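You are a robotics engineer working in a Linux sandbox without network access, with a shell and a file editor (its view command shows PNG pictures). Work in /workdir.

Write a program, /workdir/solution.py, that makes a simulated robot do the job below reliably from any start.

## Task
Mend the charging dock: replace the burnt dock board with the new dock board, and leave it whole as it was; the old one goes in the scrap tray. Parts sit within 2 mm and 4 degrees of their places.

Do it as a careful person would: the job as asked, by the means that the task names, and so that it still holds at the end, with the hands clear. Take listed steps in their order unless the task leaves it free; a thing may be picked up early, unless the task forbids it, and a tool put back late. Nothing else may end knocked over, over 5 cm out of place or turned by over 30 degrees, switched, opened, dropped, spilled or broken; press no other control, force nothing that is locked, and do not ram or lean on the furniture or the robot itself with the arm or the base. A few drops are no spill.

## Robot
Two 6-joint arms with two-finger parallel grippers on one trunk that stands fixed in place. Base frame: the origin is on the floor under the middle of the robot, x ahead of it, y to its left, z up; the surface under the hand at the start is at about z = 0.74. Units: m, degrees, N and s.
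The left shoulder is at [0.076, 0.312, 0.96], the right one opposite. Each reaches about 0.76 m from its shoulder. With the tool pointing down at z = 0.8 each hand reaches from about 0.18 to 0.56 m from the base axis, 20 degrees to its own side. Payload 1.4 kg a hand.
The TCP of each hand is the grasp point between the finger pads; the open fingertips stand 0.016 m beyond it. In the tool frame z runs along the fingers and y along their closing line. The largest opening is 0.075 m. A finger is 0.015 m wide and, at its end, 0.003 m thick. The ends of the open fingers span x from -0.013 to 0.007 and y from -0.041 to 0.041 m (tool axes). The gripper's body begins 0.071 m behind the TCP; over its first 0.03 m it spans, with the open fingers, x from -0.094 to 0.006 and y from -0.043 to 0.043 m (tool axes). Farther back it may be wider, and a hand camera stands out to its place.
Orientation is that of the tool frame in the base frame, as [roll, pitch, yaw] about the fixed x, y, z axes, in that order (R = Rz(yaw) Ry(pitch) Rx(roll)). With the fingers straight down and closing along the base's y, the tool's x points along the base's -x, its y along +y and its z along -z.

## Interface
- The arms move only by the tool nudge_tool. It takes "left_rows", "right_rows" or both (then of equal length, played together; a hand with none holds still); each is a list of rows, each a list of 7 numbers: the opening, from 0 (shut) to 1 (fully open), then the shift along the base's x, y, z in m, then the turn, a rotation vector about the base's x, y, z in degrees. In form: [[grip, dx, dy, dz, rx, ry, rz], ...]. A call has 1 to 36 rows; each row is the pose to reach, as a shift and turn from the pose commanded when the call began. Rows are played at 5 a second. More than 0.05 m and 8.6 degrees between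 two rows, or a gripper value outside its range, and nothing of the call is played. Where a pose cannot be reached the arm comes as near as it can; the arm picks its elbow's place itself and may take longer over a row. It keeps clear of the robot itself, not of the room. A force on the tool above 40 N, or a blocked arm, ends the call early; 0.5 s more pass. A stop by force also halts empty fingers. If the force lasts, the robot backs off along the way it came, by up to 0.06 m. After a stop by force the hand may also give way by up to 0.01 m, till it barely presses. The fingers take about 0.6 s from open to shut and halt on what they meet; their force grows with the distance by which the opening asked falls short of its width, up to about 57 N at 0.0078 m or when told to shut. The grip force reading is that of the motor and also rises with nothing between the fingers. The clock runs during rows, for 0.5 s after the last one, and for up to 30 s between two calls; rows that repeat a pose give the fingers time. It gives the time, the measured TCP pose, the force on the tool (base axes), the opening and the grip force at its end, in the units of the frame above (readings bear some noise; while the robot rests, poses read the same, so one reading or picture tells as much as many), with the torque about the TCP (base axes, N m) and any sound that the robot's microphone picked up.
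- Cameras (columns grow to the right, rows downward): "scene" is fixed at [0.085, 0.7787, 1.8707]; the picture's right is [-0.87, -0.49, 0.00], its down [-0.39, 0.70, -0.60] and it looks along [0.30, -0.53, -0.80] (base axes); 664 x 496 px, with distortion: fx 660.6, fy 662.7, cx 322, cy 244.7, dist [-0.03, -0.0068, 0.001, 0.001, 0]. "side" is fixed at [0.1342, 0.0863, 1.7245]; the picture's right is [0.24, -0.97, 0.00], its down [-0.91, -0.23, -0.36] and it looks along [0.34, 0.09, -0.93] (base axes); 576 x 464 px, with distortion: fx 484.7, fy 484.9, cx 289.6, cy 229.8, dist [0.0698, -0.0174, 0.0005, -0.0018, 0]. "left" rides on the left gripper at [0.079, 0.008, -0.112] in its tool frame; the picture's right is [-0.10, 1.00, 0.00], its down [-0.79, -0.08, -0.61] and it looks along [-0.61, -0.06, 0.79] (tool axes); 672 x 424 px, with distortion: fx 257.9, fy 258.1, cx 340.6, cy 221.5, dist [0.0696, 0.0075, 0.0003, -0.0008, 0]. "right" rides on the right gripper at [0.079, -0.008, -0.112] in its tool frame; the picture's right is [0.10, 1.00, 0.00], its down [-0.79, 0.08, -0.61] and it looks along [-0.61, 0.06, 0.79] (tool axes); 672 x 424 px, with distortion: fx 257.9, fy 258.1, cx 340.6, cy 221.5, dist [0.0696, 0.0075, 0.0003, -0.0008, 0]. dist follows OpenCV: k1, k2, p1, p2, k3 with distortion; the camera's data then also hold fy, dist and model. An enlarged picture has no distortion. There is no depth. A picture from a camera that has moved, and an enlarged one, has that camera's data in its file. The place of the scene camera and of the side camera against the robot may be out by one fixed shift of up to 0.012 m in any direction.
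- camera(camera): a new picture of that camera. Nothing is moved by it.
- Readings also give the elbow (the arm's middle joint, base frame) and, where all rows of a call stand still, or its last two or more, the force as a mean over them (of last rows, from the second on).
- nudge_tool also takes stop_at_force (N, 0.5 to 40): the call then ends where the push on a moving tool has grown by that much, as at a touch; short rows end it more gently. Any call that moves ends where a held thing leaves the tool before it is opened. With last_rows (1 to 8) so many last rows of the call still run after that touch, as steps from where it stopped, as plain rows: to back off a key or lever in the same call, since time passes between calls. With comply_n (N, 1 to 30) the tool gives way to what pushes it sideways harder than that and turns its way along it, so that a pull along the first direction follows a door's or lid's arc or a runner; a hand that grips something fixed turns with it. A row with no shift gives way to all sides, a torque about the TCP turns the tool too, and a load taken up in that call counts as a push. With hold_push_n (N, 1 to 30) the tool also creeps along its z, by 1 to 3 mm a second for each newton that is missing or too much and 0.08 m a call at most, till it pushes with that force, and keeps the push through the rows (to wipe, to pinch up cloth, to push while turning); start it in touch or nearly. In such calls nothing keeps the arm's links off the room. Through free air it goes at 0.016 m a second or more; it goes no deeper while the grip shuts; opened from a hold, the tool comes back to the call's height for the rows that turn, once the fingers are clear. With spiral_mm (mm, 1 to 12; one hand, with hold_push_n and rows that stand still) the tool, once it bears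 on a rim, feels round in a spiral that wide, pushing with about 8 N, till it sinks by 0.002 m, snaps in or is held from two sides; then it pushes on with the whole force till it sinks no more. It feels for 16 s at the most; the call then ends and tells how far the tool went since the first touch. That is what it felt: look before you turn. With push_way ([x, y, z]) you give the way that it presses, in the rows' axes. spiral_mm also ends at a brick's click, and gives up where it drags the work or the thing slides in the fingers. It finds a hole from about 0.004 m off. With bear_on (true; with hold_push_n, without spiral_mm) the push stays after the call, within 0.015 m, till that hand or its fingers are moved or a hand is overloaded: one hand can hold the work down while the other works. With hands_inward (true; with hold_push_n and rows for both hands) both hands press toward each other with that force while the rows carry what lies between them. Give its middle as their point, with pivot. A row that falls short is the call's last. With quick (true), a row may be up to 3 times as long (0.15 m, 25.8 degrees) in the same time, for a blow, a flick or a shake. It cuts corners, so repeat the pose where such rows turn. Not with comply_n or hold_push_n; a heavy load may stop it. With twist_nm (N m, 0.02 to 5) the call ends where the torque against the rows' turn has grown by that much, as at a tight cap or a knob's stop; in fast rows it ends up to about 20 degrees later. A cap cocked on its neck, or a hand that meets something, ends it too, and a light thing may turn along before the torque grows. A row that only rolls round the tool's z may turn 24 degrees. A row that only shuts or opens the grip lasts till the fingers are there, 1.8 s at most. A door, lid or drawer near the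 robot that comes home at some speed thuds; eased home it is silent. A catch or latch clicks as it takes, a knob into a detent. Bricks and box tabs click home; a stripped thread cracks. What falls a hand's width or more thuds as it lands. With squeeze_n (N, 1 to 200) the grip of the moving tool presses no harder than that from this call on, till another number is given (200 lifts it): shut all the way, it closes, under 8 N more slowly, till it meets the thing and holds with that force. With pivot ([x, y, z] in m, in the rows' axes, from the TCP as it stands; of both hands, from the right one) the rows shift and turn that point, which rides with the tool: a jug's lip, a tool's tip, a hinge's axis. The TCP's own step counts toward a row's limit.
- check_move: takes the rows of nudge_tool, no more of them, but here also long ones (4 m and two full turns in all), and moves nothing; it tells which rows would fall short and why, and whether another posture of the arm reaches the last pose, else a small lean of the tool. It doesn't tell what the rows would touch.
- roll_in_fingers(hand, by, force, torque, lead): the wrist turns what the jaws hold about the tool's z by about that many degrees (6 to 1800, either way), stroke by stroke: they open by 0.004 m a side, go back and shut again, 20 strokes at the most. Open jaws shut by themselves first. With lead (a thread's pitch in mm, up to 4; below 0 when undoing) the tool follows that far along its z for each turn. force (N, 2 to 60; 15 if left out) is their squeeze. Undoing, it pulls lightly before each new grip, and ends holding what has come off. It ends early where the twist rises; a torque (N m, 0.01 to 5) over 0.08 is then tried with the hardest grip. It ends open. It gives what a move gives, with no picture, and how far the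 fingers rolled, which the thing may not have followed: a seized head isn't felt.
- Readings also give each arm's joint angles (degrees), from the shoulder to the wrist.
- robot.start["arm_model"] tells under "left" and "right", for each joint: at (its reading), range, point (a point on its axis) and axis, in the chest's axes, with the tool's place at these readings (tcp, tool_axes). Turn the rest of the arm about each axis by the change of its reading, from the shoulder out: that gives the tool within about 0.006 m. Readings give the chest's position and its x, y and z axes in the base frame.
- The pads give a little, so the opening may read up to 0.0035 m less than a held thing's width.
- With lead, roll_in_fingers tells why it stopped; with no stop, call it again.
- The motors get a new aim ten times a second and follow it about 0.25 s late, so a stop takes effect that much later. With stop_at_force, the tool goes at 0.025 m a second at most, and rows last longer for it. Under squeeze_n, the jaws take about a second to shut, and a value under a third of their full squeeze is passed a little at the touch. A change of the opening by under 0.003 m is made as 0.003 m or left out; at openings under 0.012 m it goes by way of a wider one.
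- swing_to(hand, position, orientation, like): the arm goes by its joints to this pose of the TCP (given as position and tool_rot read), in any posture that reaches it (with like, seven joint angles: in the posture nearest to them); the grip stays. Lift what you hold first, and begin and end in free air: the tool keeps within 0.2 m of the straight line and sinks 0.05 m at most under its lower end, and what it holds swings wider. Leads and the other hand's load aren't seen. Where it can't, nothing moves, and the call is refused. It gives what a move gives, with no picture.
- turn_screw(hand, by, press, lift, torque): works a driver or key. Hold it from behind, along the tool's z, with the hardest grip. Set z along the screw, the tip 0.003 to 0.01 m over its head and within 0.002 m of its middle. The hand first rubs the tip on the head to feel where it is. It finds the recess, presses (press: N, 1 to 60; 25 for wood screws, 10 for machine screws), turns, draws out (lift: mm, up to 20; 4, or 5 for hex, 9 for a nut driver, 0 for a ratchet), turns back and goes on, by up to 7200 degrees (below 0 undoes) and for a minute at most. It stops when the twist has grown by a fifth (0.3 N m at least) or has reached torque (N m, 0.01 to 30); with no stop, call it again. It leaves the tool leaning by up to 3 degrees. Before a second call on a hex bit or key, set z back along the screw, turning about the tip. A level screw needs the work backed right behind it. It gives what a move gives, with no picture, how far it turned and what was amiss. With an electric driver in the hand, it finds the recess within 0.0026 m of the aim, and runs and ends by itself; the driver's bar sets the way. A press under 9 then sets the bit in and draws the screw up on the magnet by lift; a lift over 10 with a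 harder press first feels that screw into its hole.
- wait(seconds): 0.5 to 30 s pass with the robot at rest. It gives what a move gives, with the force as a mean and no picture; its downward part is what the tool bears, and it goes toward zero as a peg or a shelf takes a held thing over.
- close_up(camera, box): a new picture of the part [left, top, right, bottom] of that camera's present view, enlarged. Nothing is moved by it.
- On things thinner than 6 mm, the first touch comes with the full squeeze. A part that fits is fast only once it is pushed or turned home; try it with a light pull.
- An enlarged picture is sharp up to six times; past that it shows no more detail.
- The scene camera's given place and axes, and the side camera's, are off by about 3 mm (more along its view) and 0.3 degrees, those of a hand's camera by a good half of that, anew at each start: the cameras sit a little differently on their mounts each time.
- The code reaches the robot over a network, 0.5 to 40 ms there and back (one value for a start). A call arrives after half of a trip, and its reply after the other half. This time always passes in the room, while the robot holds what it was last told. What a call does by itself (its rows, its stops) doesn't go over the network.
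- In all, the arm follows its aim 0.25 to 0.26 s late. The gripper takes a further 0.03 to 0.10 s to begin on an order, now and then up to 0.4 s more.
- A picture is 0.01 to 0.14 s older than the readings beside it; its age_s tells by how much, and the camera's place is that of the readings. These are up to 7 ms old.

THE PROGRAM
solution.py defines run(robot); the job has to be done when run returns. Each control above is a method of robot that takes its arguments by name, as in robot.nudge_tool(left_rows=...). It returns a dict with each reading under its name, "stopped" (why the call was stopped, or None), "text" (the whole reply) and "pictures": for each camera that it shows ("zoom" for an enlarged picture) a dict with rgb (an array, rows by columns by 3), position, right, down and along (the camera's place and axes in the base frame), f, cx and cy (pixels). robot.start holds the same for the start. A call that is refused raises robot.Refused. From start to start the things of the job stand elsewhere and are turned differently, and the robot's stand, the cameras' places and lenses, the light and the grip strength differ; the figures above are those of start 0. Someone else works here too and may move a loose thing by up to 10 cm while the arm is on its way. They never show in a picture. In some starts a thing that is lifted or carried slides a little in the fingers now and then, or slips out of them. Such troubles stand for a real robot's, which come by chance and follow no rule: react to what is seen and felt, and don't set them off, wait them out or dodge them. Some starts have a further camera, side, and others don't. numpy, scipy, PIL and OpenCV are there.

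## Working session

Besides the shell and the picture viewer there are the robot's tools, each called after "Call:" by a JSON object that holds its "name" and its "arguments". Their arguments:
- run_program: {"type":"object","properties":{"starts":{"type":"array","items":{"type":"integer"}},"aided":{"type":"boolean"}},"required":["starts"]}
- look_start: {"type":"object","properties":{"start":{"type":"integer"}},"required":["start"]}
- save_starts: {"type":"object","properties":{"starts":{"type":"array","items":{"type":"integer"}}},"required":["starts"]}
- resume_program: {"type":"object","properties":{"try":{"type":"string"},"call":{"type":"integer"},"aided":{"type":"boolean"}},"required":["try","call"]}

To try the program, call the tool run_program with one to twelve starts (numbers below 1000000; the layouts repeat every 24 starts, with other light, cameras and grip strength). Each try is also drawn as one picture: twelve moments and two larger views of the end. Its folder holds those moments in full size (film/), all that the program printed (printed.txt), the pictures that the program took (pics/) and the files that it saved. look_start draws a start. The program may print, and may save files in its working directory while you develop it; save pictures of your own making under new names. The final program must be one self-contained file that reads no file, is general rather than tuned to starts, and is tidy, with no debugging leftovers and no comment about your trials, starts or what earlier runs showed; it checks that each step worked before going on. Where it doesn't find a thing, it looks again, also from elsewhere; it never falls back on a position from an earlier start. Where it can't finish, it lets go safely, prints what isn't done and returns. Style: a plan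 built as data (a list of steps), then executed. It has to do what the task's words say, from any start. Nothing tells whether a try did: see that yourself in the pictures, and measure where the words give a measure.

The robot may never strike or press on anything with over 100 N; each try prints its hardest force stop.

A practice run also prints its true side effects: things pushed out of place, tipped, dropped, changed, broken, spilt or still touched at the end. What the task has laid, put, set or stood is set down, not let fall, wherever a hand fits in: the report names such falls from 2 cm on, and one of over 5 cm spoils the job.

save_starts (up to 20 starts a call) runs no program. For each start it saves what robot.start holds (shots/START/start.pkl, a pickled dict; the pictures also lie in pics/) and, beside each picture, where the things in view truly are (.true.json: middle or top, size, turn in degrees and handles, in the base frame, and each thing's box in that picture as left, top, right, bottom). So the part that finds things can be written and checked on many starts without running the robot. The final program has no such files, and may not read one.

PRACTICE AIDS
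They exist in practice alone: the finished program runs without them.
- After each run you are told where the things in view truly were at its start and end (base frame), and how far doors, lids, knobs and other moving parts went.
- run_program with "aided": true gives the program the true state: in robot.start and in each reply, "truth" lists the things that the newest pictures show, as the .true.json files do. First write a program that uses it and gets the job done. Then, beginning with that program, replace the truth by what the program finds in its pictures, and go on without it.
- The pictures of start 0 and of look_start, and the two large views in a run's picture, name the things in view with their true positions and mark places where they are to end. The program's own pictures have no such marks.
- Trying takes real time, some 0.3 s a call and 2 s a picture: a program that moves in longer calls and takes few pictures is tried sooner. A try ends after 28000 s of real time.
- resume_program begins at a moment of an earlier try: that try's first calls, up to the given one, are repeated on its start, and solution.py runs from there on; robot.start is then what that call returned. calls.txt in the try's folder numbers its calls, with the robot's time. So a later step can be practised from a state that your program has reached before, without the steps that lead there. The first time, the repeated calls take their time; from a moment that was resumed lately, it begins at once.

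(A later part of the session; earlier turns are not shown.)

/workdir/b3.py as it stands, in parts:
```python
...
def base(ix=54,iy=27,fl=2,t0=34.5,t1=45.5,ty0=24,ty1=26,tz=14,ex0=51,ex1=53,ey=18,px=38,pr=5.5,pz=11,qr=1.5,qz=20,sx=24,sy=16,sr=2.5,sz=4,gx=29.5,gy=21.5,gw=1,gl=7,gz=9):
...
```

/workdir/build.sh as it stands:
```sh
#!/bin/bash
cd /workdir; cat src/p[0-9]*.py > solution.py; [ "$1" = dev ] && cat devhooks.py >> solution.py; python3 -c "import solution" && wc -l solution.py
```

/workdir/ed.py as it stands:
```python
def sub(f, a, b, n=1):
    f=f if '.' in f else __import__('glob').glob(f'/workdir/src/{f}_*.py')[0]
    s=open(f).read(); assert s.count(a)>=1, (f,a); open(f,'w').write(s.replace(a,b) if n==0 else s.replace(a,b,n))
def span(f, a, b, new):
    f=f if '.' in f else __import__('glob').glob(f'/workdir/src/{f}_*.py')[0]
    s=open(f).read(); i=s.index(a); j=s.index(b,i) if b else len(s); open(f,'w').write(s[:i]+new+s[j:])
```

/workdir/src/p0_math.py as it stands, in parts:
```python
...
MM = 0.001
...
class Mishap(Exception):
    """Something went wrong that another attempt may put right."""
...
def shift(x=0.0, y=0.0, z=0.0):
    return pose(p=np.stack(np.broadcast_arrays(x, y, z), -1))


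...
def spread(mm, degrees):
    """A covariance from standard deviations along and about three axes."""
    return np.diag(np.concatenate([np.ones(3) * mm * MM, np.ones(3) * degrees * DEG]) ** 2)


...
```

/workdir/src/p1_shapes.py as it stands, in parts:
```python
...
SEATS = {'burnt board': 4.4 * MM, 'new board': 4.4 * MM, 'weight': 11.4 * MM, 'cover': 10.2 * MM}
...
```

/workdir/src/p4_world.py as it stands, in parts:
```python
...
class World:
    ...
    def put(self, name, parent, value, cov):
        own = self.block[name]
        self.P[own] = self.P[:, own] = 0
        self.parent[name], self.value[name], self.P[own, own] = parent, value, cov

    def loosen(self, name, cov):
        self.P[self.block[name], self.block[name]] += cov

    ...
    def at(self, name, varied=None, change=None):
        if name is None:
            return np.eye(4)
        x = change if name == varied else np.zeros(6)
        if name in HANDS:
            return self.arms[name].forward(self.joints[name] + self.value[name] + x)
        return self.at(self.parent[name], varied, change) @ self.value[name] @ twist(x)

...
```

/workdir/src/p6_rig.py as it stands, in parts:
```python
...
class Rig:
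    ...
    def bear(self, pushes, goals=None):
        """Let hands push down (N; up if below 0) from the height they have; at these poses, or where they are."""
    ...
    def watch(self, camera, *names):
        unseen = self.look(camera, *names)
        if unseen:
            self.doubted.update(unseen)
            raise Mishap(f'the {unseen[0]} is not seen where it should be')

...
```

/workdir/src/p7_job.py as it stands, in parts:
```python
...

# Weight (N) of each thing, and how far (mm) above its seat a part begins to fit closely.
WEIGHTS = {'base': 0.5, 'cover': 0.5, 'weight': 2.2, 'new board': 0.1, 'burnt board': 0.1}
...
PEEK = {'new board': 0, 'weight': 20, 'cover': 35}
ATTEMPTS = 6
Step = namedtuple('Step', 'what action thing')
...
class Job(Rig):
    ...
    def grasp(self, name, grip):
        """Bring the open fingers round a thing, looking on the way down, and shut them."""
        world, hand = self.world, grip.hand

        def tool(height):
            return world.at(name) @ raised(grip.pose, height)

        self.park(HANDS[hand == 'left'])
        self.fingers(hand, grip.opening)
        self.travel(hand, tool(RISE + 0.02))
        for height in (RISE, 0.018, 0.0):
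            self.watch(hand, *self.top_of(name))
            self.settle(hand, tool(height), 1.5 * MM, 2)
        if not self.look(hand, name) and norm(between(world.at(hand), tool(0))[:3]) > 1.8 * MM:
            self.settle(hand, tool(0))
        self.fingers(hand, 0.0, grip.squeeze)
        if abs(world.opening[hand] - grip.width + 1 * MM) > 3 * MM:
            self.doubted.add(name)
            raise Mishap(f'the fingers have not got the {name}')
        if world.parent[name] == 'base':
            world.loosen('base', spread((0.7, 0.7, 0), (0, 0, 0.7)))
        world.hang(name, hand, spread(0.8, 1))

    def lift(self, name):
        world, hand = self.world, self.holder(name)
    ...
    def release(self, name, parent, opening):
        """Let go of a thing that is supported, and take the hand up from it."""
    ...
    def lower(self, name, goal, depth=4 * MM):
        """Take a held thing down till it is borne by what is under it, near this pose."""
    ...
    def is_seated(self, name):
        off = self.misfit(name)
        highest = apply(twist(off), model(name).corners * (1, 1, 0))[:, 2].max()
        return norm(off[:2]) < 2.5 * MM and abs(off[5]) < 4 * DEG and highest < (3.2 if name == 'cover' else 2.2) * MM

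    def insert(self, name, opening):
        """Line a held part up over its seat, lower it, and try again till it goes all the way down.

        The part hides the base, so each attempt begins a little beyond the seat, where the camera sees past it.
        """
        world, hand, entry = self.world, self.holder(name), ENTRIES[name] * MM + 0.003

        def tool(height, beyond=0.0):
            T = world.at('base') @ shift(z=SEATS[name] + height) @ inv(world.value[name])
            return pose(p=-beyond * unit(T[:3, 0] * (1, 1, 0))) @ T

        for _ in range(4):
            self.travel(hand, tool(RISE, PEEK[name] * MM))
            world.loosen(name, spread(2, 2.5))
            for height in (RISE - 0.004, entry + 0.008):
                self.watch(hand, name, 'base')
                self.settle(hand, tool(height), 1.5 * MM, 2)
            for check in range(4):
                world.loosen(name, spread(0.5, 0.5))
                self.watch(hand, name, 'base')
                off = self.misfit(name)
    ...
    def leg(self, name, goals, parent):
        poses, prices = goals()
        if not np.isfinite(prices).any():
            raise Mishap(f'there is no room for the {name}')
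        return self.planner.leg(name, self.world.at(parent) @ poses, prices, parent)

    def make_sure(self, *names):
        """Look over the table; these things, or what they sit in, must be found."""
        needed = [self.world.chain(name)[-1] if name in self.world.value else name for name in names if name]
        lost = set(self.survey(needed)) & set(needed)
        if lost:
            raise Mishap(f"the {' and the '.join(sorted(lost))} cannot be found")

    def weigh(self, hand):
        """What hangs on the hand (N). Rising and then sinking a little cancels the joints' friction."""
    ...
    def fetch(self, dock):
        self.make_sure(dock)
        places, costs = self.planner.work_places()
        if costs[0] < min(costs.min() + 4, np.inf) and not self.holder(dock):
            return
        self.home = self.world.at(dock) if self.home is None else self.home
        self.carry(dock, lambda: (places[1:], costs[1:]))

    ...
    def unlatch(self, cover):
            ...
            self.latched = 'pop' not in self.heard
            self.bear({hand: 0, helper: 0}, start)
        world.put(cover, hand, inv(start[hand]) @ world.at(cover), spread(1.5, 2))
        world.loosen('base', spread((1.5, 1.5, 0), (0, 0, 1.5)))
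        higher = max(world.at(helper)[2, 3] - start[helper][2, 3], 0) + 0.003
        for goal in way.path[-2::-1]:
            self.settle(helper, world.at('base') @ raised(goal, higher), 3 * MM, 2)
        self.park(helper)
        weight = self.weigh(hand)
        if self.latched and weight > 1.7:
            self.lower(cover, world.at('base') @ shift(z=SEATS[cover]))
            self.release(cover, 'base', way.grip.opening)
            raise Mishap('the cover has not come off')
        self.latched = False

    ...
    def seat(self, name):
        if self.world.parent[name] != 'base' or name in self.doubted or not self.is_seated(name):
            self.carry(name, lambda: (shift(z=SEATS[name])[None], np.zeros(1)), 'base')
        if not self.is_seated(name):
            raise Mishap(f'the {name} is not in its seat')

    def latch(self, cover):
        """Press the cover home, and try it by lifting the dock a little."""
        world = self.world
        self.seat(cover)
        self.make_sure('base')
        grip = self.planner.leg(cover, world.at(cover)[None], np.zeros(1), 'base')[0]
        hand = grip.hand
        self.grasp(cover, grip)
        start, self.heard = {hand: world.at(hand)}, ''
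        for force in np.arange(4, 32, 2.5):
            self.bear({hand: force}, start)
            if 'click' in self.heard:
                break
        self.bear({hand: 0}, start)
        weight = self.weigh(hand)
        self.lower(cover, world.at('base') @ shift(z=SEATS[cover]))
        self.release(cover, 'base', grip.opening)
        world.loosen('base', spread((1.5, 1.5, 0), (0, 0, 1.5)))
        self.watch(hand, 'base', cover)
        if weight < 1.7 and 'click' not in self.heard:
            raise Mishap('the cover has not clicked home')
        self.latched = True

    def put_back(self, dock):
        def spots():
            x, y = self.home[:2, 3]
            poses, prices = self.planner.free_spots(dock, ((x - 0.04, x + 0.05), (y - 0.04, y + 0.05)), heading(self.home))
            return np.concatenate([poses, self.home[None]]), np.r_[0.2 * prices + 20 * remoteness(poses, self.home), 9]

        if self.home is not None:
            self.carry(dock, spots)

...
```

View /workdir/v/a.png

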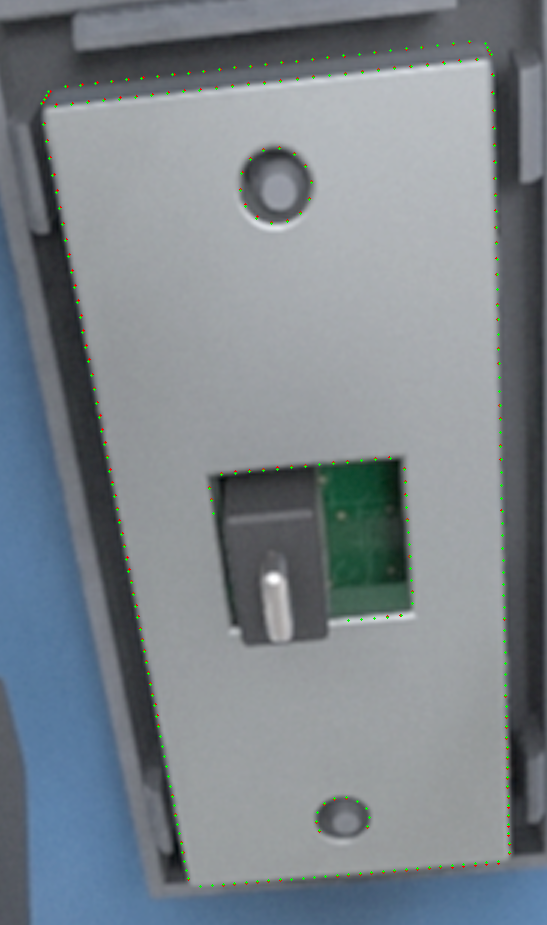

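```bash
cd /workdir && python3 - <<'E'
from ed import *
span('p7',"# Weight (N) of each thing","ATTEMPTS =",'''WEIGHTS = {'base': 0.7, 'cover': 0.5, 'weight': 2.2, 'new board': 0.1, 'burnt board': 0.1}  # N

# For each part (mm): how far above its seat it begins to fit closely, how high it may seem when it is in,
# and how far beyond the seat it has to be held for the camera to see the base.
Fitting = namedtuple('Fitting', 'entry proud beyond')
FITTINGS = {'new board': Fitting(5, 3.0, 0), 'weight': Fitting(15, 4.5, 20), 'cover': Fitting(7, 3.8, 35)}
''')
sub('p7',"highest < (3.2 if name == 'cover' else 2.2) * MM","highest < FITTINGS[name].proud * MM")
sub('p7',"ENTRIES[name] * MM + 0.003\n","FITTINGS[name].entry * MM + 0.003\n")
sub('p7',"PEEK[name] * MM","FITTINGS[name].beyond * MM")
sub('p7',"""        if world.parent[name] == 'base':
            world.loosen('base', spread((0.7, 0.7, 0), (0, 0, 0.7)))
""","""        if world.parent[name] == 'base':
            world.loosen('base', spread((0.7, 0.7, 0), (0, 0, 0.7)))
        if name == 'base' and self.home is None:
            self.home = world.at(name)
""")
sub('p7',"        self.home = self.world.at(dock) if self.home is None else self.home\n","")
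sub('p7',"""        weight = self.weigh(hand)
        if self.latched and weight > 1.7:
""","""        if self.latched and self.weigh(hand) > 1.8:
""")
span('p7',"    def latch(","    def put_back(",'''    def latch(self, cover):
        """Press the cover home. If it is not heard to snap, lifting it a little tells whether the dock hangs on it."""
        world = self.world
        if self.latched:
            return
        self.seat(cover)
        self.make_sure('base')
        grip = self.planner.leg(cover, world.at(cover)[None], np.zeros(1), 'base')[0]
        hand = grip.hand
        self.grasp(cover, grip)
        start, self.heard = {hand: world.at(hand)}, ''
        for force in np.arange(4, 32, 2.5):
            self.bear({hand: force}, start)
            if 'snap' in self.heard:
                break
        self.bear({hand: 0}, start)
        self.latched = 'snap' in self.heard or self.weigh(hand) > 1.8
        if not self.latched:
            self.lift(cover)
            raise Mishap('the cover has not snapped home')
        self.lower(cover, world.at('base') @ shift(z=SEATS[cover]))
        self.release(cover, 'base', grip.opening)
        world.put(cover, 'base', shift(z=SEATS[cover]), spread(0.2, 0.2))
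        world.loosen('base', spread((1.5, 1.5, 0), (0, 0, 1.5)))
        self.watch(hand, 'base')

''')
E
./build.sh dev
```

```text
1955 solution.py
```

Call:
{"name": "run_program", "arguments": {"starts": [27,31,29,33,25,36], "aided": true}}

```text
start 27: the program ran to its end; ended at 247 s after 206 calls; force stops 0; side effects: none; picture: runs/022_start27/film.png
truly, at the start (base frame, m): dock base middle [0.507, 0.103, 0.75], turned -67.0 degrees; new dock board middle [0.698, 0.303, 0.76], turned -25.0 degrees; dock cover middle [0.507, 0.103, 0.781], turned -67.0 degrees; burnt dock board middle [0.507, 0.103, 0.759], turned -67.0 degrees; dock scrap top [0.656, 0.066, 0.744], turned 130.0 degrees; rubber stamp middle [0.425, 0.1, 0.779], turned -86.0 degrees; board rest middle [0.657, 0.278, 0.747], turned -109.0 degrees; scrap tray middle [0.656, 0.066, 0.754], turned 130.0 degrees
truly, at the end (base frame, m): dock base middle [0.381, -0.064, 0.75], turned -50.0 degrees; new dock board middle [0.698, 0.303, 0.76], turned -25.0 degrees; steel weight middle [0.524, -0.191, 0.744], turned -61.0 degrees; dock cover middle [0.263, -0.151, 0.771], turned -60.0 degrees; burnt dock board middle [0.66, 0.064, 0.758], turned -20.0 degrees; dock scrap top [0.656, 0.066, 0.744], turned 130.0 degrees; rubber stamp middle [0.425, 0.1, 0.779], turned -86.0 degrees
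urnt board ok q0.72 s0.90 c0.73 inn [-0.6  0.3  0.5  0.1  0.1 -0.1] sd [1.3 1.5 1.1 0.4 0.3 0.3] (524,187,0.0 y-60.9 t0.1) err [-0.3 -0.5  0.3] 0.1 tt0 
  fingers c180 left (0.0, 35) -> 9.0 32.4N
  settle c181 left (518,189,34.7 y119.2 t err [ 0.6  1.  -0.1] 0.1 F[0.3, -0.4, 0.2] e[ 0.  -0.   0.1 -0.   0.   0.1]
  settle c182 left (518,188,45.0 y119.1 t err [ 0.  -0.6 -1.7] 0.1 F[-1.1, 0.6, -0.5] e[-0.1 -0.2 -0.1  0.4  0.   0. ]
  settle c183 left (517,188,63.1 y119.2 t err [-0.7  0.2  0.3] 0.0 F[0.4, -0.3, 0.0] e[ 0.   0.2 -0.2  0.   0.   0. ]
  see#69 c184 left burnt board ok q0.73 s0.82 c0.62 inn [ 1.6 -0.2 -0.2  0.2 -0.2  0.3] sd [1.8 1.8 1.8 2.2 2.2 2.2] (523,185,38.1 y-60.5 t0.2) err [ 0.3 -1.6  0.4] 0.5 tt0 
  leg burnt board left tilt 39 w10 goal 14 (649,71,3.9 y-19.8 t0.0) t334
  travel c185 left (642,71,67.5 y159.8 t141.2) err [0.1 1.9 0.7]
  see#70 c186 left burnt board ok q0.57 s0.81 c0.50 inn [-1.5 -0.1  0.6 -0.7  0.6 -0.8] sd [2.1 2.  2.  2.5 2.5 2.5] (648,73,43.1 y-20.6 t0.8) err [-3.2 -4.7  2.4] -0.6 tt1 
  see#70 c186 left tray ok q0.84 s0.77 c0.73 inn [-12.    2.8   1.6  -0.1   0.2  -0.1] sd [9.  9.1 5.3 1.1 1.4 2.1] (652,67,-0.1 y130.3 t0.0) err [-3.8  1.1 -0.1] 0.3 tt0 
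  settle c187 left (646,66,33.7 y160.3 t err [-0.4  1.  -0.4] 0.2 F[-2.1, 1.7, -0.3] e[ 0.1 -0.   0.1 -0.3  0.1  0.1]
  lower c188 burnt board [ 2.9 -0.4  1.8  0.  -0.6 -0.1] F[1.0, 0.4, 0.6]
  bear c189 left 0 F[-0.1, 0.2, 1.4] [650.   62.9 770.4] w9.0
  fingers c190 left (0.026000000000000002,) -> 26.0 0.1N
  settle c191 left (651,63,67.8 y160.4 t err [ 1. -0. -0.] 0.3 F[0.2, -0.4, -0.4] e[ 0.1  0.  -0.2  0.5  0.1  0. ]
  see#71 c192 left burnt board ok q0.72 s0.90 c0.71 inn [-0.2  0.7  0.6 -0.   0.6  0.4] sd [2.3 2.1 2.2 0.8 0.8 1.6] (656,65,3.9 y-19.6 t0.1) err [-3.8  1.3  0.2] 0.4 tt0 
STEP seat the new board c192 t347
While trying to seat the new board: no hand can get at the new board
  travel c196 left (249,330,232.4 y155.0 t179.8) err [-0.7  0.2  2.4]
While trying to seat the new board: no hand can get at the new board
While trying to seat the new board: no hand can get at the new board
While trying to seat the new board: no hand can get at the new board
While trying to seat the new board: no hand can get at the new board
While trying to seat the new board: no hand can get at the new board
Not done: seat the new board; seat the weight; seat the cover; press the cover home; put the dock back where it stood; take the hands clear.
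calls 206 pics 83 time 366 cpu 56

start 31: the program ran to its end; ended at 576 s after 511 calls; force stops 0; side effects: none; picture: runs/022_start31/film.png
truly, at the start (base frame, m): dock base middle [0.536, 0.18, 0.75], turned -55.0 degrees; new dock board middle [0.693, 0.332, 0.758], turned 83.0 degrees; dock cover middle [0.536, 0.18, 0.781], turned -55.0 degrees; burnt dock board middle [0.536, 0.18, 0.759], turned -55.0 degrees; dock scrap top [0.575, -0.17, 0.744], turned -93.0 degrees; rubber stamp middle [0.375, 0.1, 0.779], turned -86.0 degrees; scrap tray middle [0.575, -0.17, 0.754], turned -93.0 degrees; board rest middle [0.655, 0.273, 0.747], turned -96.0 degrees
truly, at the end (base frame, m): dock base middle [0.534, 0.188, 0.75], turned -55.0 degrees; new dock board middle [0.534, 0.188, 0.759], turned -55.0 degrees; steel weight middle [0.533, 0.188, 0.755], turned -55.0 degrees; dock cover middle [0.534, 0.188, 0.781], turned -54.0 degrees; burnt dock board middle [0.579, -0.169, 0.758], turned -48.0 degrees; dock scrap top [0.575, -0.17, 0.744], turned -93.0 degrees; rubber stamp middle [0.375, 0.1, 0.779], turned -86.0 degrees; scrap tray middle [0.575, -0.17, 0.754], turned -93.0 degrees
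9 y-140.7 t err [-1.2 -0.6  0.4] 0.2 F[-1.7, -0.3, 0.4] e[ 0.   0.1 -0.1 -0.2 -0.  -0.3]
  see#177 c490 left base ok q0.63 s1.00 c0.82 inn [-0.1 -0.4 -0.5  0.   0.1  0. ] sd [2.  1.8 0.9 0.4 0.4 0.4] (440,211,0.0 y-50.7 t0.0) err [ 7.6 -3.5  0.2] -0.7 tt0 
  settle c492 left (445,216,81.3 y-141.0 t err [-0.8 -0.7 -0.2] 0.2 F[2.3, -0.3, -0.8] e[-0.1  0.1 -0.2  0.  -0.   0.1]
  see#178 c493 left base ok q0.61 s1.00 c0.81 inn [ 0.   0.1  0.8  0.1 -0.1 -0. ] sd [2.2 2.  1.  0.4 0.4 0.4] (440,211,0.0 y-50.7 t0.0) err [ 7.7 -3.5  0.2] -0.7 tt0 
  settle c495 left (446,216,63.9 y-140.5 t err [ 0.5 -0.1  0.4] 0.3 F[0.0, -0.6, 0.2] e[ 0.  -0.   0.1  0.   0.  -0.2]
  see#179 c496 left base ok q0.59 s0.98 c0.78 inn [-0.5  0.8 -0.   0.1  0.1  0.3] sd [1.9 1.7 0.9 0.4 0.4 0.4] (440,211,0.0 y-50.7 t0.0) err [ 7.7 -3.6  0.2] -0.7 tt0 
  fingers c497 left (0.0, 200) -> 55.2 55.6N
  settle c498 left (447,216,73.3 y-140.6 t err [ 1.5  0.2 -0.5] 0.2 F[0.5, -0.4, -2.5] e[ 0.  -0.2  0.1  0.2  0.   0. ]
  settle c499 left (445,215,86.7 y-141.0 t err [-1.2 -0.9  0.9] 0.2 F[0.4, 0.5, -3.2] e[-0.2  0.2 -0.1 -0.2 -0.1  0. ]
  settle c500 left (445,217,102.1 y-140.8 t err [-0.6  1.3  0.2] 0.1 F[-0.4, 1.1, -2.8] e[ 0.1  0.2 -0.3  0.1 -0.1  0. ]
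  see#180 c501 left base ok q0.61 s0.95 c0.74 inn [ 0.5  0.   0.  -0.   0.1  0. ] sd [1.9 1.8 1.8 2.2 2.2 2.2] (439,213,38.2 y-50.7 t0.2) err [ 8.4 -2.4 -0.6] -0.7 tt0 
  leg base left tilt 16 w56 goal 12 (544,182,0.0 y-55.1 t0.0) t780
  travel c502 left (549,187,89.9 y-145.0 t164.2) err [-0.9  0.7  1. ]
  see#181 c503 left base ok q0.60 s0.95 c0.62 inn [-0.   0.  -0.   0.1  0.   0. ] sd [2.  2.  2.  2.5 2.5 2.5] (543,183,26.0 y-54.9 t0.2) err [10.9 -6.   3.2] -0.9 tt0 
  settle c504 left (550,186,71.3 y-145.2 t err [ 0.7 -0.7  1.5] 0.4 F[0.5, 0.6, -3.1] e[ 0.   0.3 -0.2  0.3  0.1  0.2]
  lower c505 base [ 0.6  0.7  2.1  0.4 -0.1 -0.1] F[-0.4, -0.2, 1.0]
  bear c506 left 0 F[-0.4, 0.0, 1.7] [550.  185.8 806. ] w55.2
  fingers c507 left (0.075,) -> 75.0 0.0N
  settle c509 left (551,186,104.8 y-145.1 t err [-0.4  0.3  0.2] 0.3 F[-0.8, 0.3, -0.9] e[ 0.1 -0.2  0.5 -0.6  0.1 -0.1]
  see#182 c510 left base ok q0.63 s1.00 c0.86 inn [-1.6  0.6  1.4 -0.2 -0.  -0. ] sd [2.9 2.8 2.  1.  1.  1.6] (544,183,0.0 y-55.2 t0.0) err [ 9.5 -5.   0.2] -0.2 tt0 
STEP take the hands clear c510 t793
  travel c511 left (249,330,228.8 y155.1 t179.7) err [-1.3 -0.1 -1.2]
The dock is mended, and the burnt board lies in the scrap tray.
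calls 511 pics 182 time 795 cpu 117

start 29: the program ran to its end; ended at 445 s after 371 calls; force stops 0; side effects: none; picture: runs/022_start29/film.png
truly, at the start (base frame, m): dock base middle [0.568, 0.129, 0.75], turned -114.0 degrees; new dock board middle [0.52, 0.42, 0.758], turned -95.0 degrees; dock cover middle [0.568, 0.129, 0.781], turned -114.0 degrees; burnt dock board middle [0.568, 0.129, 0.759], turned -114.0 degrees; dock scrap top [0.525, -0.17, 0.744], turned -93.0 degrees; rubber stamp middle [0.325, 0.1, 0.779], turned -86.0 degrees; board rest middle [0.546, 0.348, 0.747], turned -111.0 degrees; scrap tray middle [0.525, -0.17, 0.754], turned -93.0 degrees
truly, at the end (base frame, m): dock base middle [0.57, 0.139, 0.75], turned -112.0 degrees; new dock board middle [0.57, 0.139, 0.759], turned -112.0 degrees; dock cover middle [0.57, 0.139, 0.781], turned -112.0 degrees; burnt dock board middle [0.524, -0.168, 0.758], turned -3.0 degrees; dock scrap top [0.525, -0.17, 0.744], turned -93.0 degrees; rubber stamp middle [0.325, 0.1, 0.779], turned -86.0 degrees; board rest middle [0.546, 0.348, 0.747], turned -111.0 degrees; scrap tray middle [0.525, -0.17, 0.754], turned -93.0 degrees
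(443,199,101.9 y-151.3 t err [-0.6 -0.1  0.2] 0.1 F[-0.9, 0.2, -0.4] e[ 0.   0.1 -0.1 -0.1  0.   0. ]
  see#132 c351 left base ok q0.66 s1.00 c0.85 inn [-0.4  0.1 -0.   0.1  0.1  0. ] sd [2.2 2.1 1.1 0.4 0.4 0.4] (438,196,0.0 y-61.2 t0.0) err [ 8.1 -4.1  0.2] -1.2 tt0 
  settle c352 left (443,198,82.5 y-151.1 t err [-0.4 -0.6  0.9] 0.3 F[-0.2, 0.0, 0.6] e[-0.   0.4 -0.4  0.3  0.   0. ]
  see#133 c353 left base ok q0.63 s1.00 c0.83 inn [-0.4 -0.4 -0.5  0.1  0.1  0. ] sd [1.9 1.8 0.9 0.4 0.4 0.3] (438,196,0.0 y-61.3 t0.0) err [ 8.  -4.1  0.2] -1.3 tt0 
  settle c355 left (444,199,64.3 y-151.3 t err [ 0.1 -0.4  0.6] 0.1 F[0.4, 0.2, 1.4] e[-0.   0.   0.2 -0.3  0.   0. ]
  see#134 c356 left base ok q0.61 s1.00 c0.71 inn [ 0.5 -0.2  0.   0.2  0.   0. ] sd [1.7 1.6 0.9 0.3 0.4 0.3] (438,196,0.0 y-61.3 t0.0) err [ 8.  -4.1  0.2] -1.3 tt0 
  fingers c357 left (0.0, 200) -> 55.2 53.3N
  settle c358 left (443,199,72.8 y-151.4 t err [-0.  -0.6 -0.4] 0.3 F[0.1, 0.5, -3.9] e[ 0.  -0.3  0.4 -0.4  0.  -0. ]
  settle c359 left (444,199,85.4 y-151.5 t err [0.3 0.2 0.2] 0.3 F[-0.3, 0.5, -3.9] e[ 0.  -0.3  0.5 -0.6  0.   0. ]
  settle c360 left (445,199,101.7 y-151.2 t err [ 1.4 -0.6  0.5] 0.4 F[0.4, -0.3, -3.7] e[ 0.  -0.   0.2  0.2  0.3  0. ]
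  see#135 c361 left base ok q0.64 s0.96 c0.76 inn [-0.3  0.4  0.2  0.2  0.   0.1] sd [1.9 1.8 1.8 2.2 2.2 2.2] (440,195,38.6 y-61.3 t0.4) err [ 8.7 -2.7  0.8] -1.3 tt0 
  leg base left tilt 24 w56 goal 8 (579,132,0.0 y-113.5 t0.0) t607
  travel c362 left (582,128,89.2 y156.6 t156.1) err [-2.7 -1.3  1.1]
  see#136 c363 left base ok q0.67 s0.96 c0.91 inn [ 0.   0.1  0.   0.3 -0.  -0. ] sd [2.  2.  2.  2.5 2.5 2.5] (577,130,26.1 y-113.5 t0.6) err [10.7 -6.9  3.3] -1.5 tt1 
  settle c365 left (586,129,68.3 y156.5 t err [ 0.5 -0.  -0.7] 0.3 F[-2.6, 0.3, -3.2] e[ 0.   0.   0.   0.2 -0.4 -0.2]
  lower c366 base [-1.1  1.4  3.3  0.  -0.1 -0. ] F[-4.6, 1.4, -0.9]
  bear c367 left 0 F[-0.1, 0.3, 0.4] [587.7 131.4 806.5] w55.2
  fingers c368 left (0.075,) -> 75.0 0.0N
  settle c369 left (589,132,103.1 y156.4 t err [1.9 1.2 0.6] 0.3 F[0.6, -1.0, 0.4] e[ 0.  -0.2  0.5 -0.1 -0.1  0. ]
  see#137 c370 left base ok q0.73 s1.00 c0.93 inn [-0.5 -0.4  1.4  0.2 -0.2  0. ] sd [2.4 3.  2.1 1.  0.9 1.6] (580,136,0.0 y-113.5 t0.0) err [ 9.7 -3.3  0.2] -1.5 tt0 
STEP take the hands clear c370 t622
  travel c371 left (251,332,232.3 y155.3 t179.2) err [1.2 2.2 2.3]
The dock is mended, and the burnt board lies in the scrap tray.
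calls 371 pics 137 time 624 cpu 99

start 33: the program ran to its end; ended at 498 s after 431 calls; force stops 0; side effects: none; picture: runs/022_start33/film.png
truly, at the start (base frame, m): dock base middle [0.567, 0.19, 0.75], turned -80.0 degrees; new dock board middle [0.502, 0.389, 0.759], turned 150.0 degrees; dock cover middle [0.567, 0.19, 0.781], turned -80.0 degrees; burnt dock board middle [0.567, 0.19, 0.759], turned -80.0 degrees; dock scrap top [0.525, -0.12, 0.744], turned -93.0 degrees; rubber stamp middle [0.325, 0.15, 0.779], turned -86.0 degrees; scrap tray middle [0.525, -0.12, 0.754], turned -93.0 degrees; board rest middle [0.491, 0.337, 0.747], turned -114.0 degrees
truly, at the end (base frame, m): dock base middle [0.554, 0.205, 0.75], turned -79.0 degrees; new dock board middle [0.554, 0.205, 0.759], turned -79.0 degrees; steel weight middle [0.554, 0.205, 0.755], turned -79.0 degrees; dock cover middle [0.554, 0.205, 0.781], turned -79.0 degrees; burnt dock board middle [0.529, -0.12, 0.758], turned -63.0 degrees; dock scrap top [0.525, -0.12, 0.744], turned -93.0 degrees; rubber stamp middle [0.325, 0.15, 0.779], turned -86.0 degrees; board rest middle [0.491, 0.337, 0.747], turned -114.0 degrees; scrap tray middle [0.525, -0.12, 0.754], turned -93.0 degrees
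5,-108,101.4 y178.2 t err [ 0.3 -1.5 -0.1] 0.2 F[2.7, -3.2, 0.0] e[-0.1 -0.3  0.5 -0.1 -0.   0. ]
  see#138 c410 left base ok q0.76 s1.00 c0.91 inn [ 0.7 -0.4  1.  -0.  -0.  -0.1] sd [2.2 1.9 1.2 0.4 0.4 0.4] (347,-106,-0.0 y-91.8 t0.0) err [-6.7 -6.1  0.1] -1.8 tt0 
  settle c412 left (355,-105,80.4 y178.1 t err [ 0.   1.  -1.1] 0.4 F[-0.3, -0.1, -0.1] e[ 0.  -0.3  0.3 -0.4  0.  -0. ]
  see#139 c413 left base ok q0.73 s1.00 c0.89 inn [-1.4  0.9 -0.4 -0.1  0.2  0.1] sd [2.  1.8 1.1 0.4 0.4 0.4] (347,-106,-0.0 y-91.8 t0.0) err [-6.7 -6.2  0.1] -1.8 tt0 
  settle c415 left (356,-106,64.3 y178.3 t err [0.7 0.3 0.8] 0.1 F[-1.8, 0.6, -0.1] e[ 0.   0.   0.1 -0.2  0.   0. ]
  see#140 c416 left base ok q0.69 s0.99 c0.87 inn [-0.8  0.5 -0.3 -0.   0.   0.2] sd [1.8 1.6 1.1 0.3 0.4 0.3] (347,-106,-0.0 y-91.8 t0.0) err [-6.7 -6.1  0.1] -1.8 tt0 
  fingers c417 left (0.0, 200) -> 55.2 56.8N
  settle c418 left (355,-105,72.6 y178.1 t err [ 0.3  1.2 -0.8] 0.3 F[-0.6, -0.7, -3.2] e[ 0.  -0.2  0.1 -0.2  0.  -0. ]
  settle c420 left (356,-107,86.1 y178.1 t err [ 1.1 -0.3  0.7] 0.2 F[0.2, 0.0, -3.9] e[ 0.1 -0.1  0.3 -0.   0.2  0.2]
  settle c421 left (354,-106,100.4 y178.2 t err [-0.3  0.9 -1. ] 0.2 F[0.4, 0.2, -2.7] e[ 0.   0.  -0.3  0.1 -0.1 -0.1]
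  see#141 c422 left base ok q0.75 s0.95 c0.63 inn [ 0.4 -0.4  0.3  0.  -0.1 -0. ] sd [1.8 1.8 1.8 2.2 2.2 2.2] (347,-105,37.2 y-91.7 t0.1) err [-6.4 -7.4  1.4] -1.7 tt0 
  leg base left tilt 16 w56 goal 5 (557,189,0.0 y-80.5 t0.0) t691
  travel c423 left (565,191,91.8 y-170.4 t163.8) err [0.1 0.8 3.6]
  see#142 c424 left base ok q0.73 s0.95 c0.88 inn [ 0.  0. -0.  0.  0.  0.] sd [2.  2.  2.  2.5 2.5 2.5] (558,190,28.6 y-80.3 t0.3) err [  4.6 -16.1   0.7] -1.3 tt0 
  settle c425 left (565,192,70.0 y-170.4 t err [0.8 1.3 0.8] 0.2 F[1.5, -0.2, -3.5] e[ 0.  -0.1  0.3 -0.2 -0.  -0. ]
  lower c426 base [ 0.7  0.9  0.4  0.3 -0.1 -0.3] F[2.9, -0.9, 0.0]
  bear c427 left 0 F[-1.7, -0.6, 2.0] [564.3 190.  802.9] w55.2
  fingers c428 left (0.075,) -> 75.0 0.0N
  settle c429 left (564,189,99.8 y-171.1 t err [ 0.1 -1.2 -0.8] 0.2 F[3.4, -0.4, 0.2] e[ 0.  -0.1 -0.   0.2  0.   0. ]
  see#143 c430 left base ok q0.70 s1.00 c0.90 inn [0.4 1.  0.7 0.  0.2 0.1] sd [2.3 2.8 1.9 1.  0.9 1.6] (558,188,0.0 y-80.9 t0.0) err [  3.7 -17.    0.2] -1.9 tt0 
STEP take the hands clear c430 t708
  travel c431 left (250,328,229.7 y155.1 t179.9) err [ 0.1 -2.1 -0.3]
The dock is mended, and the burnt board lies in the scrap tray.
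calls 431 pics 143 time 710 cpu 96

start 25: the program ran to its end; ended at 453 s after 376 calls; force stops 0; side effects: none; picture: runs/022_start25/film.png
truly, at the start (base frame, m): dock base middle [0.527, 0.126, 0.75], turned -134.0 degrees; new dock board middle [0.464, 0.251, 0.754], turned 50.0 degrees; dock cover middle [0.527, 0.126, 0.781], turned -134.0 degrees; burnt dock board middle [0.527, 0.126, 0.759], turned -134.0 degrees; dock scrap top [0.525, -0.12, 0.744], turned -93.0 degrees; rubber stamp middle [0.325, 0.15, 0.779], turned -86.0 degrees; scrap tray middle [0.525, -0.12, 0.754], turned -93.0 degrees; board rest middle [0.505, 0.37, 0.747], turned -86.0 degrees
truly, at the end (base frame, m): dock base middle [0.519, 0.108, 0.75], turned -135.0 degrees; new dock board middle [0.519, 0.108, 0.759], turned -135.0 degrees; steel weight middle [0.52, 0.108, 0.755], turned -135.0 degrees; dock cover middle [0.519, 0.108, 0.781], turned -135.0 degrees; burnt dock board middle [0.524, -0.123, 0.758], turned -168.0 degrees; dock scrap top [0.525, -0.12, 0.744], turned -93.0 degrees; rubber stamp middle [0.325, 0.15, 0.779], turned -86.0 degrees; board rest middle [0.505, 0.37, 0.747], turned -86.0 degrees; scrap tray middle [0.525, -0.12, 0.754], turned -93.0 degrees
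4 0.2] 0.7 tt0 
  settle c355 left (420,10,103.0 y160.7 t err [0.8 0.2 1.5] 0.1 F[1.1, 0.0, -0.1] e[ 0.   0.   0.3 -0.3  0.   0.1]
  see#123 c356 left base ok q0.76 s1.00 c0.93 inn [-0.1  0.1  0.6  0.  -0.   0.1] sd [1.8 2.3 1.1 0.4 0.4 0.4] (412,12,0.0 y-109.3 t0.0) err [3.4 6.4 0.2] 0.7 tt0 
  settle c357 left (419,10,80.9 y160.5 t err [-0.3  0.2 -0.6] 0.3 F[0.4, 0.5, 0.3] e[-0.  -0.1  0.  -0.1  0.   0.2]
  see#124 c358 left base ok q0.73 s1.00 c0.92 inn [ 0.4 -0.4 -0.6 -0.   0.  -0.1] sd [1.5 2.  1.  0.4 0.3 0.3] (412,12,0.0 y-109.3 t0.0) err [3.3 6.4 0.2] 0.7 tt0 
  settle c359 left (419,10,62.5 y160.5 t err [-0.3 -0.  -1. ] 0.2 F[0.3, -0.1, 0.5] e[ 0.  -0.1 -0.   0.1  0.   0.1]
  see#125 c360 left base ok q0.72 s0.98 c0.91 inn [ 0.7 -0.3  0.2  0.1 -0.  -0.1] sd [1.3 1.8 0.9 0.4 0.3 0.3] (412,12,0.0 y-109.3 t0.0) err [3.3 6.4 0.2] 0.7 tt0 
  fingers c361 left (0.0, 200) -> 55.1 53.3N
  settle c363 left (420,10,72.6 y160.7 t err [ 0.6 -0.8  0.5] 0.1 F[0.8, -0.3, -4.2] e[ 0.  -0.1  0.2 -0.   0.   0. ]
  settle c364 left (420,10,83.3 y160.7 t err [-0.1 -0.3 -0.8] 0.2 F[-1.6, 1.5, -3.7] e[ 0.   0.1 -0.4  0.5  0.   0. ]
  settle c365 left (420,11,100.6 y160.8 t err [0.1 1.  0.5] 0.2 F[0.6, -0.7, -2.7] e[ 0.   0.3 -0.5  0.3  0.   0. ]
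  see#126 c366 left base ok q0.71 s0.94 c0.70 inn [-0.6  0.4  0.2  0.4  0.   0.1] sd [1.8 1.9 1.8 2.2 2.2 2.2] (413,14,38.7 y-109.1 t0.6) err [5.  7.8 1.9] 0.9 tt0 
  leg base left tilt 16 w56 goal 12 (520,121,0.0 y-133.8 t0.0) t583
  travel c367 left (527,116,89.0 y136.2 t164.1) err [1.3 0.9 2.2]
  see#127 c368 left base ok q0.69 s0.94 c0.83 inn [-0. -0. -0.  0. -0. -0.] sd [2.  2.  2.  2.5 2.5 2.5] (522,122,27.2 y-133.5 t0.6) err [ 2.  12.6 -1.7] 0.5 tt0 
  settle c369 left (526,116,69.1 y136.0 t err [0.4 0.7 1.3] 0.5 F[-0.3, -0.8, -3.2] e[-0.   0.   0.2 -0.3 -0.5  0. ]
  lower c370 base [-1.2  0.  -1.4  0.   0.  -0.1] F[-1.7, -0.4, -2.4]
  bear c371 left 0 F[0.1, -1.1, 0.4] [526.5 115.7 800. ] w55.1
  fingers c372 left (0.075,) -> 75.0 0.0N
  settle c374 left (526,116,96.5 y135.8 t err [-0.3  0.4 -1.8] 0.4 F[1.0, -0.7, -0.4] e[-0.  -0.4  0.3 -0.3 -0.2  0. ]
  see#128 c375 left base ok q0.74 s1.00 c0.93 inn [ 0.5  1.3 -0.1  0.   0.4 -0.1] sd [2.5 3.  2.  1.1 0.9 1.6] (521,119,-0.0 y-134.1 t0.0) err [ 1.8 11.4  0.1] 0.9 tt0 
STEP take the hands clear c375 t599
  travel c376 left (250,329,232.1 y154.7 t179.9) err [-0.  -0.6  2.1]
The dock is mended, and the burnt board lies in the scrap tray.
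calls 376 pics 128 time 601 cpu 82

start 36: the program ran to its end; ended at 560 s after 472 calls; force stops 0; side effects: none; picture: runs/022_start36/film.png
truly, at the start (base frame, m): dock base middle [0.44, -0.001, 0.75], turned -72.0 degrees; new dock board middle [0.597, 0.339, 0.758], turned 130.0 degrees; dock cover middle [0.44, -0.001, 0.781], turned -72.0 degrees; burnt dock board middle [0.44, -0.001, 0.759], turned -72.0 degrees; dock scrap top [0.525, -0.22, 0.744], turned -93.0 degrees; rubber stamp middle [0.325, 0.05, 0.779], turned -86.0 degrees; scrap tray middle [0.525, -0.22, 0.754], turned -93.0 degrees; board rest middle [0.53, 0.315, 0.747], turned -101.0 degrees; leaflet middle [0.726, -0.083, 0.873], turned -91.0 degrees
truly, at the end (base frame, m): dock base middle [0.452, 0.011, 0.75], turned -71.0 degrees; new dock board middle [0.451, 0.011, 0.759], turned -71.0 degrees; steel weight middle [0.452, 0.011, 0.755], turned -70.0 degrees; dock cover middle [0.452, 0.011, 0.781], turned -70.0 degrees; burnt dock board middle [0.525, -0.217, 0.758], turned -168.0 degrees; dock scrap top [0.525, -0.22, 0.744], turned -93.0 degrees; scrap tray middle [0.525, -0.22, 0.754], turned -93.0 degrees; rubber stamp middle [0.325, 0.05, 0.779], turned -86.0 degrees; board rest middle [0.53, 0.315, 0.747], turned -101.0 degrees
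453 left (424,159,100.2 y-150.5 t err [-0.1  0.8 -0.8] 0.2 F[-1.3, -0.2, -0.7] e[ 0.1  0.   0.  -0.1  0.   0. ]
  see#159 c454 left base ok q0.72 s1.00 c0.90 inn [-1.   1.  -0.4 -0.1  0.   0.2] sd [2.1 2.  0.9 0.4 0.4 0.4] (416,154,0.0 y-60.5 t0.0) err [-2.  -8.   0.2] -1.5 tt0 
  settle c455 left (424,159,82.2 y-150.4 t err [-0.2  0.3  1.2] 0.3 F[-0.5, 0.5, 0.5] e[-0.1  0.1  0.2 -0.4 -0.2 -0.1]
  see#160 c456 left base ok q0.73 s1.00 c0.90 inn [-0. -0.  0. -0. -0.  0.] sd [1.7 1.6 0.8 0.3 0.3 0.3] (416,154,0.0 y-60.5 t0.0) err [-2.  -8.   0.2] -1.5 tt0 
  settle c457 left (425,158,62.8 y-150.4 t err [ 1.  -0.1 -0.3] 0.3 F[-0.4, 0.6, 0.7] e[-0.  -0.4  0.6 -0.4  0.1  0. ]
  see#161 c458 left base ok q0.72 s0.97 c0.85 inn [ 0.2 -0.2  0.1 -0.1 -0.   0.1] sd [1.6 1.6 0.8 0.3 0.3 0.3] (416,154,0.0 y-60.5 t0.0) err [-2.  -8.   0.2] -1.5 tt0 
  fingers c459 left (0.0, 200) -> 55.2 49.7N
  settle c460 left (424,158,72.3 y-150.5 t err [-0.3 -0.2  1.1] 0.1 F[1.1, 0.6, -3.8] e[ 0.   0.1  0.1 -0.3  0.   0. ]
  settle c461 left (423,159,83.3 y-150.5 t err [-0.8  0.7  0.1] 0.3 F[-0.4, -0.6, -3.2] e[ 0.  -0.1  0.1 -0.3 -0.1  0. ]
  settle c462 left (424,158,99.5 y-150.2 t err [-0.2 -0.2  0.2] 0.2 F[0.5, 0.4, -2.8] e[ 0.   0.1 -0.  -0.  -0.  -0.2]
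  see#162 c463 left base ok q0.74 s0.93 c0.84 inn [-0.1 -0.2  0.1  0.  -0.   0. ] sd [1.9 1.9 1.8 2.2 2.2 2.2] (416,154,38.3 y-60.3 t0.0) err [-2.4 -9.3  0.4] -1.3 tt0 
  leg base left tilt 8 w56 goal 9 (445,-0,0.0 y-71.9 t0.0) t726
  travel c464 left (456,3,89.9 y-161.7 t171.8) err [ 1.8 -0.   3.7]
  see#163 c465 left base ok q0.77 s0.94 c0.82 inn [-0.  0.  0.  0.  0.  0.] sd [2.  2.  2.  2.5 2.5 2.5] (447,-0,28.6 y-71.8 t0.4) err [ -5.6 -12.1   2.8] -1.8 tt0 
  settle c466 left (455,2,68.7 y-161.9 t err [ 0.2 -0.9  1.5] 0.3 F[1.1, -0.7, -3.5] e[ 0.   0.2 -0.   0.1  0.   0. ]
  lower c467 base [ 1.3  0.7  3.   0.2 -0.2 -0. ] F[0.6, 0.4, -1.0]
  bear c468 left 0 F[0.4, 0.4, 1.4] [455.6   2.5 803.9] w55.2
  fingers c469 left (0.075,) -> 74.9 0.0N
  settle c470 left (457,1,99.7 y-161.9 t err [ 0.8 -1.7 -0.8] 0.1 F[2.3, -1.9, 0.1] e[-0.  -0.8  1.4 -0.6  0.   0. ]
  see#164 c471 left base ok q0.72 s1.00 c0.91 inn [ 0.8  0.2  1.3 -0.  -0.2 -0.2] sd [3.  2.7 2.  1.  1.  1.6] (446,1,0.0 y-72.0 t0.0) err [ -5.8 -10.4   0.2] -1.0 tt0 
STEP take the hands clear c471 t738
  travel c472 left (249,328,229.9 y155.2 t179.8) err [-1.5 -2.  -0.1]
The dock is mended, and the burnt board lies in the scrap tray.
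calls 472 pics 164 time 741 cpu 109
```

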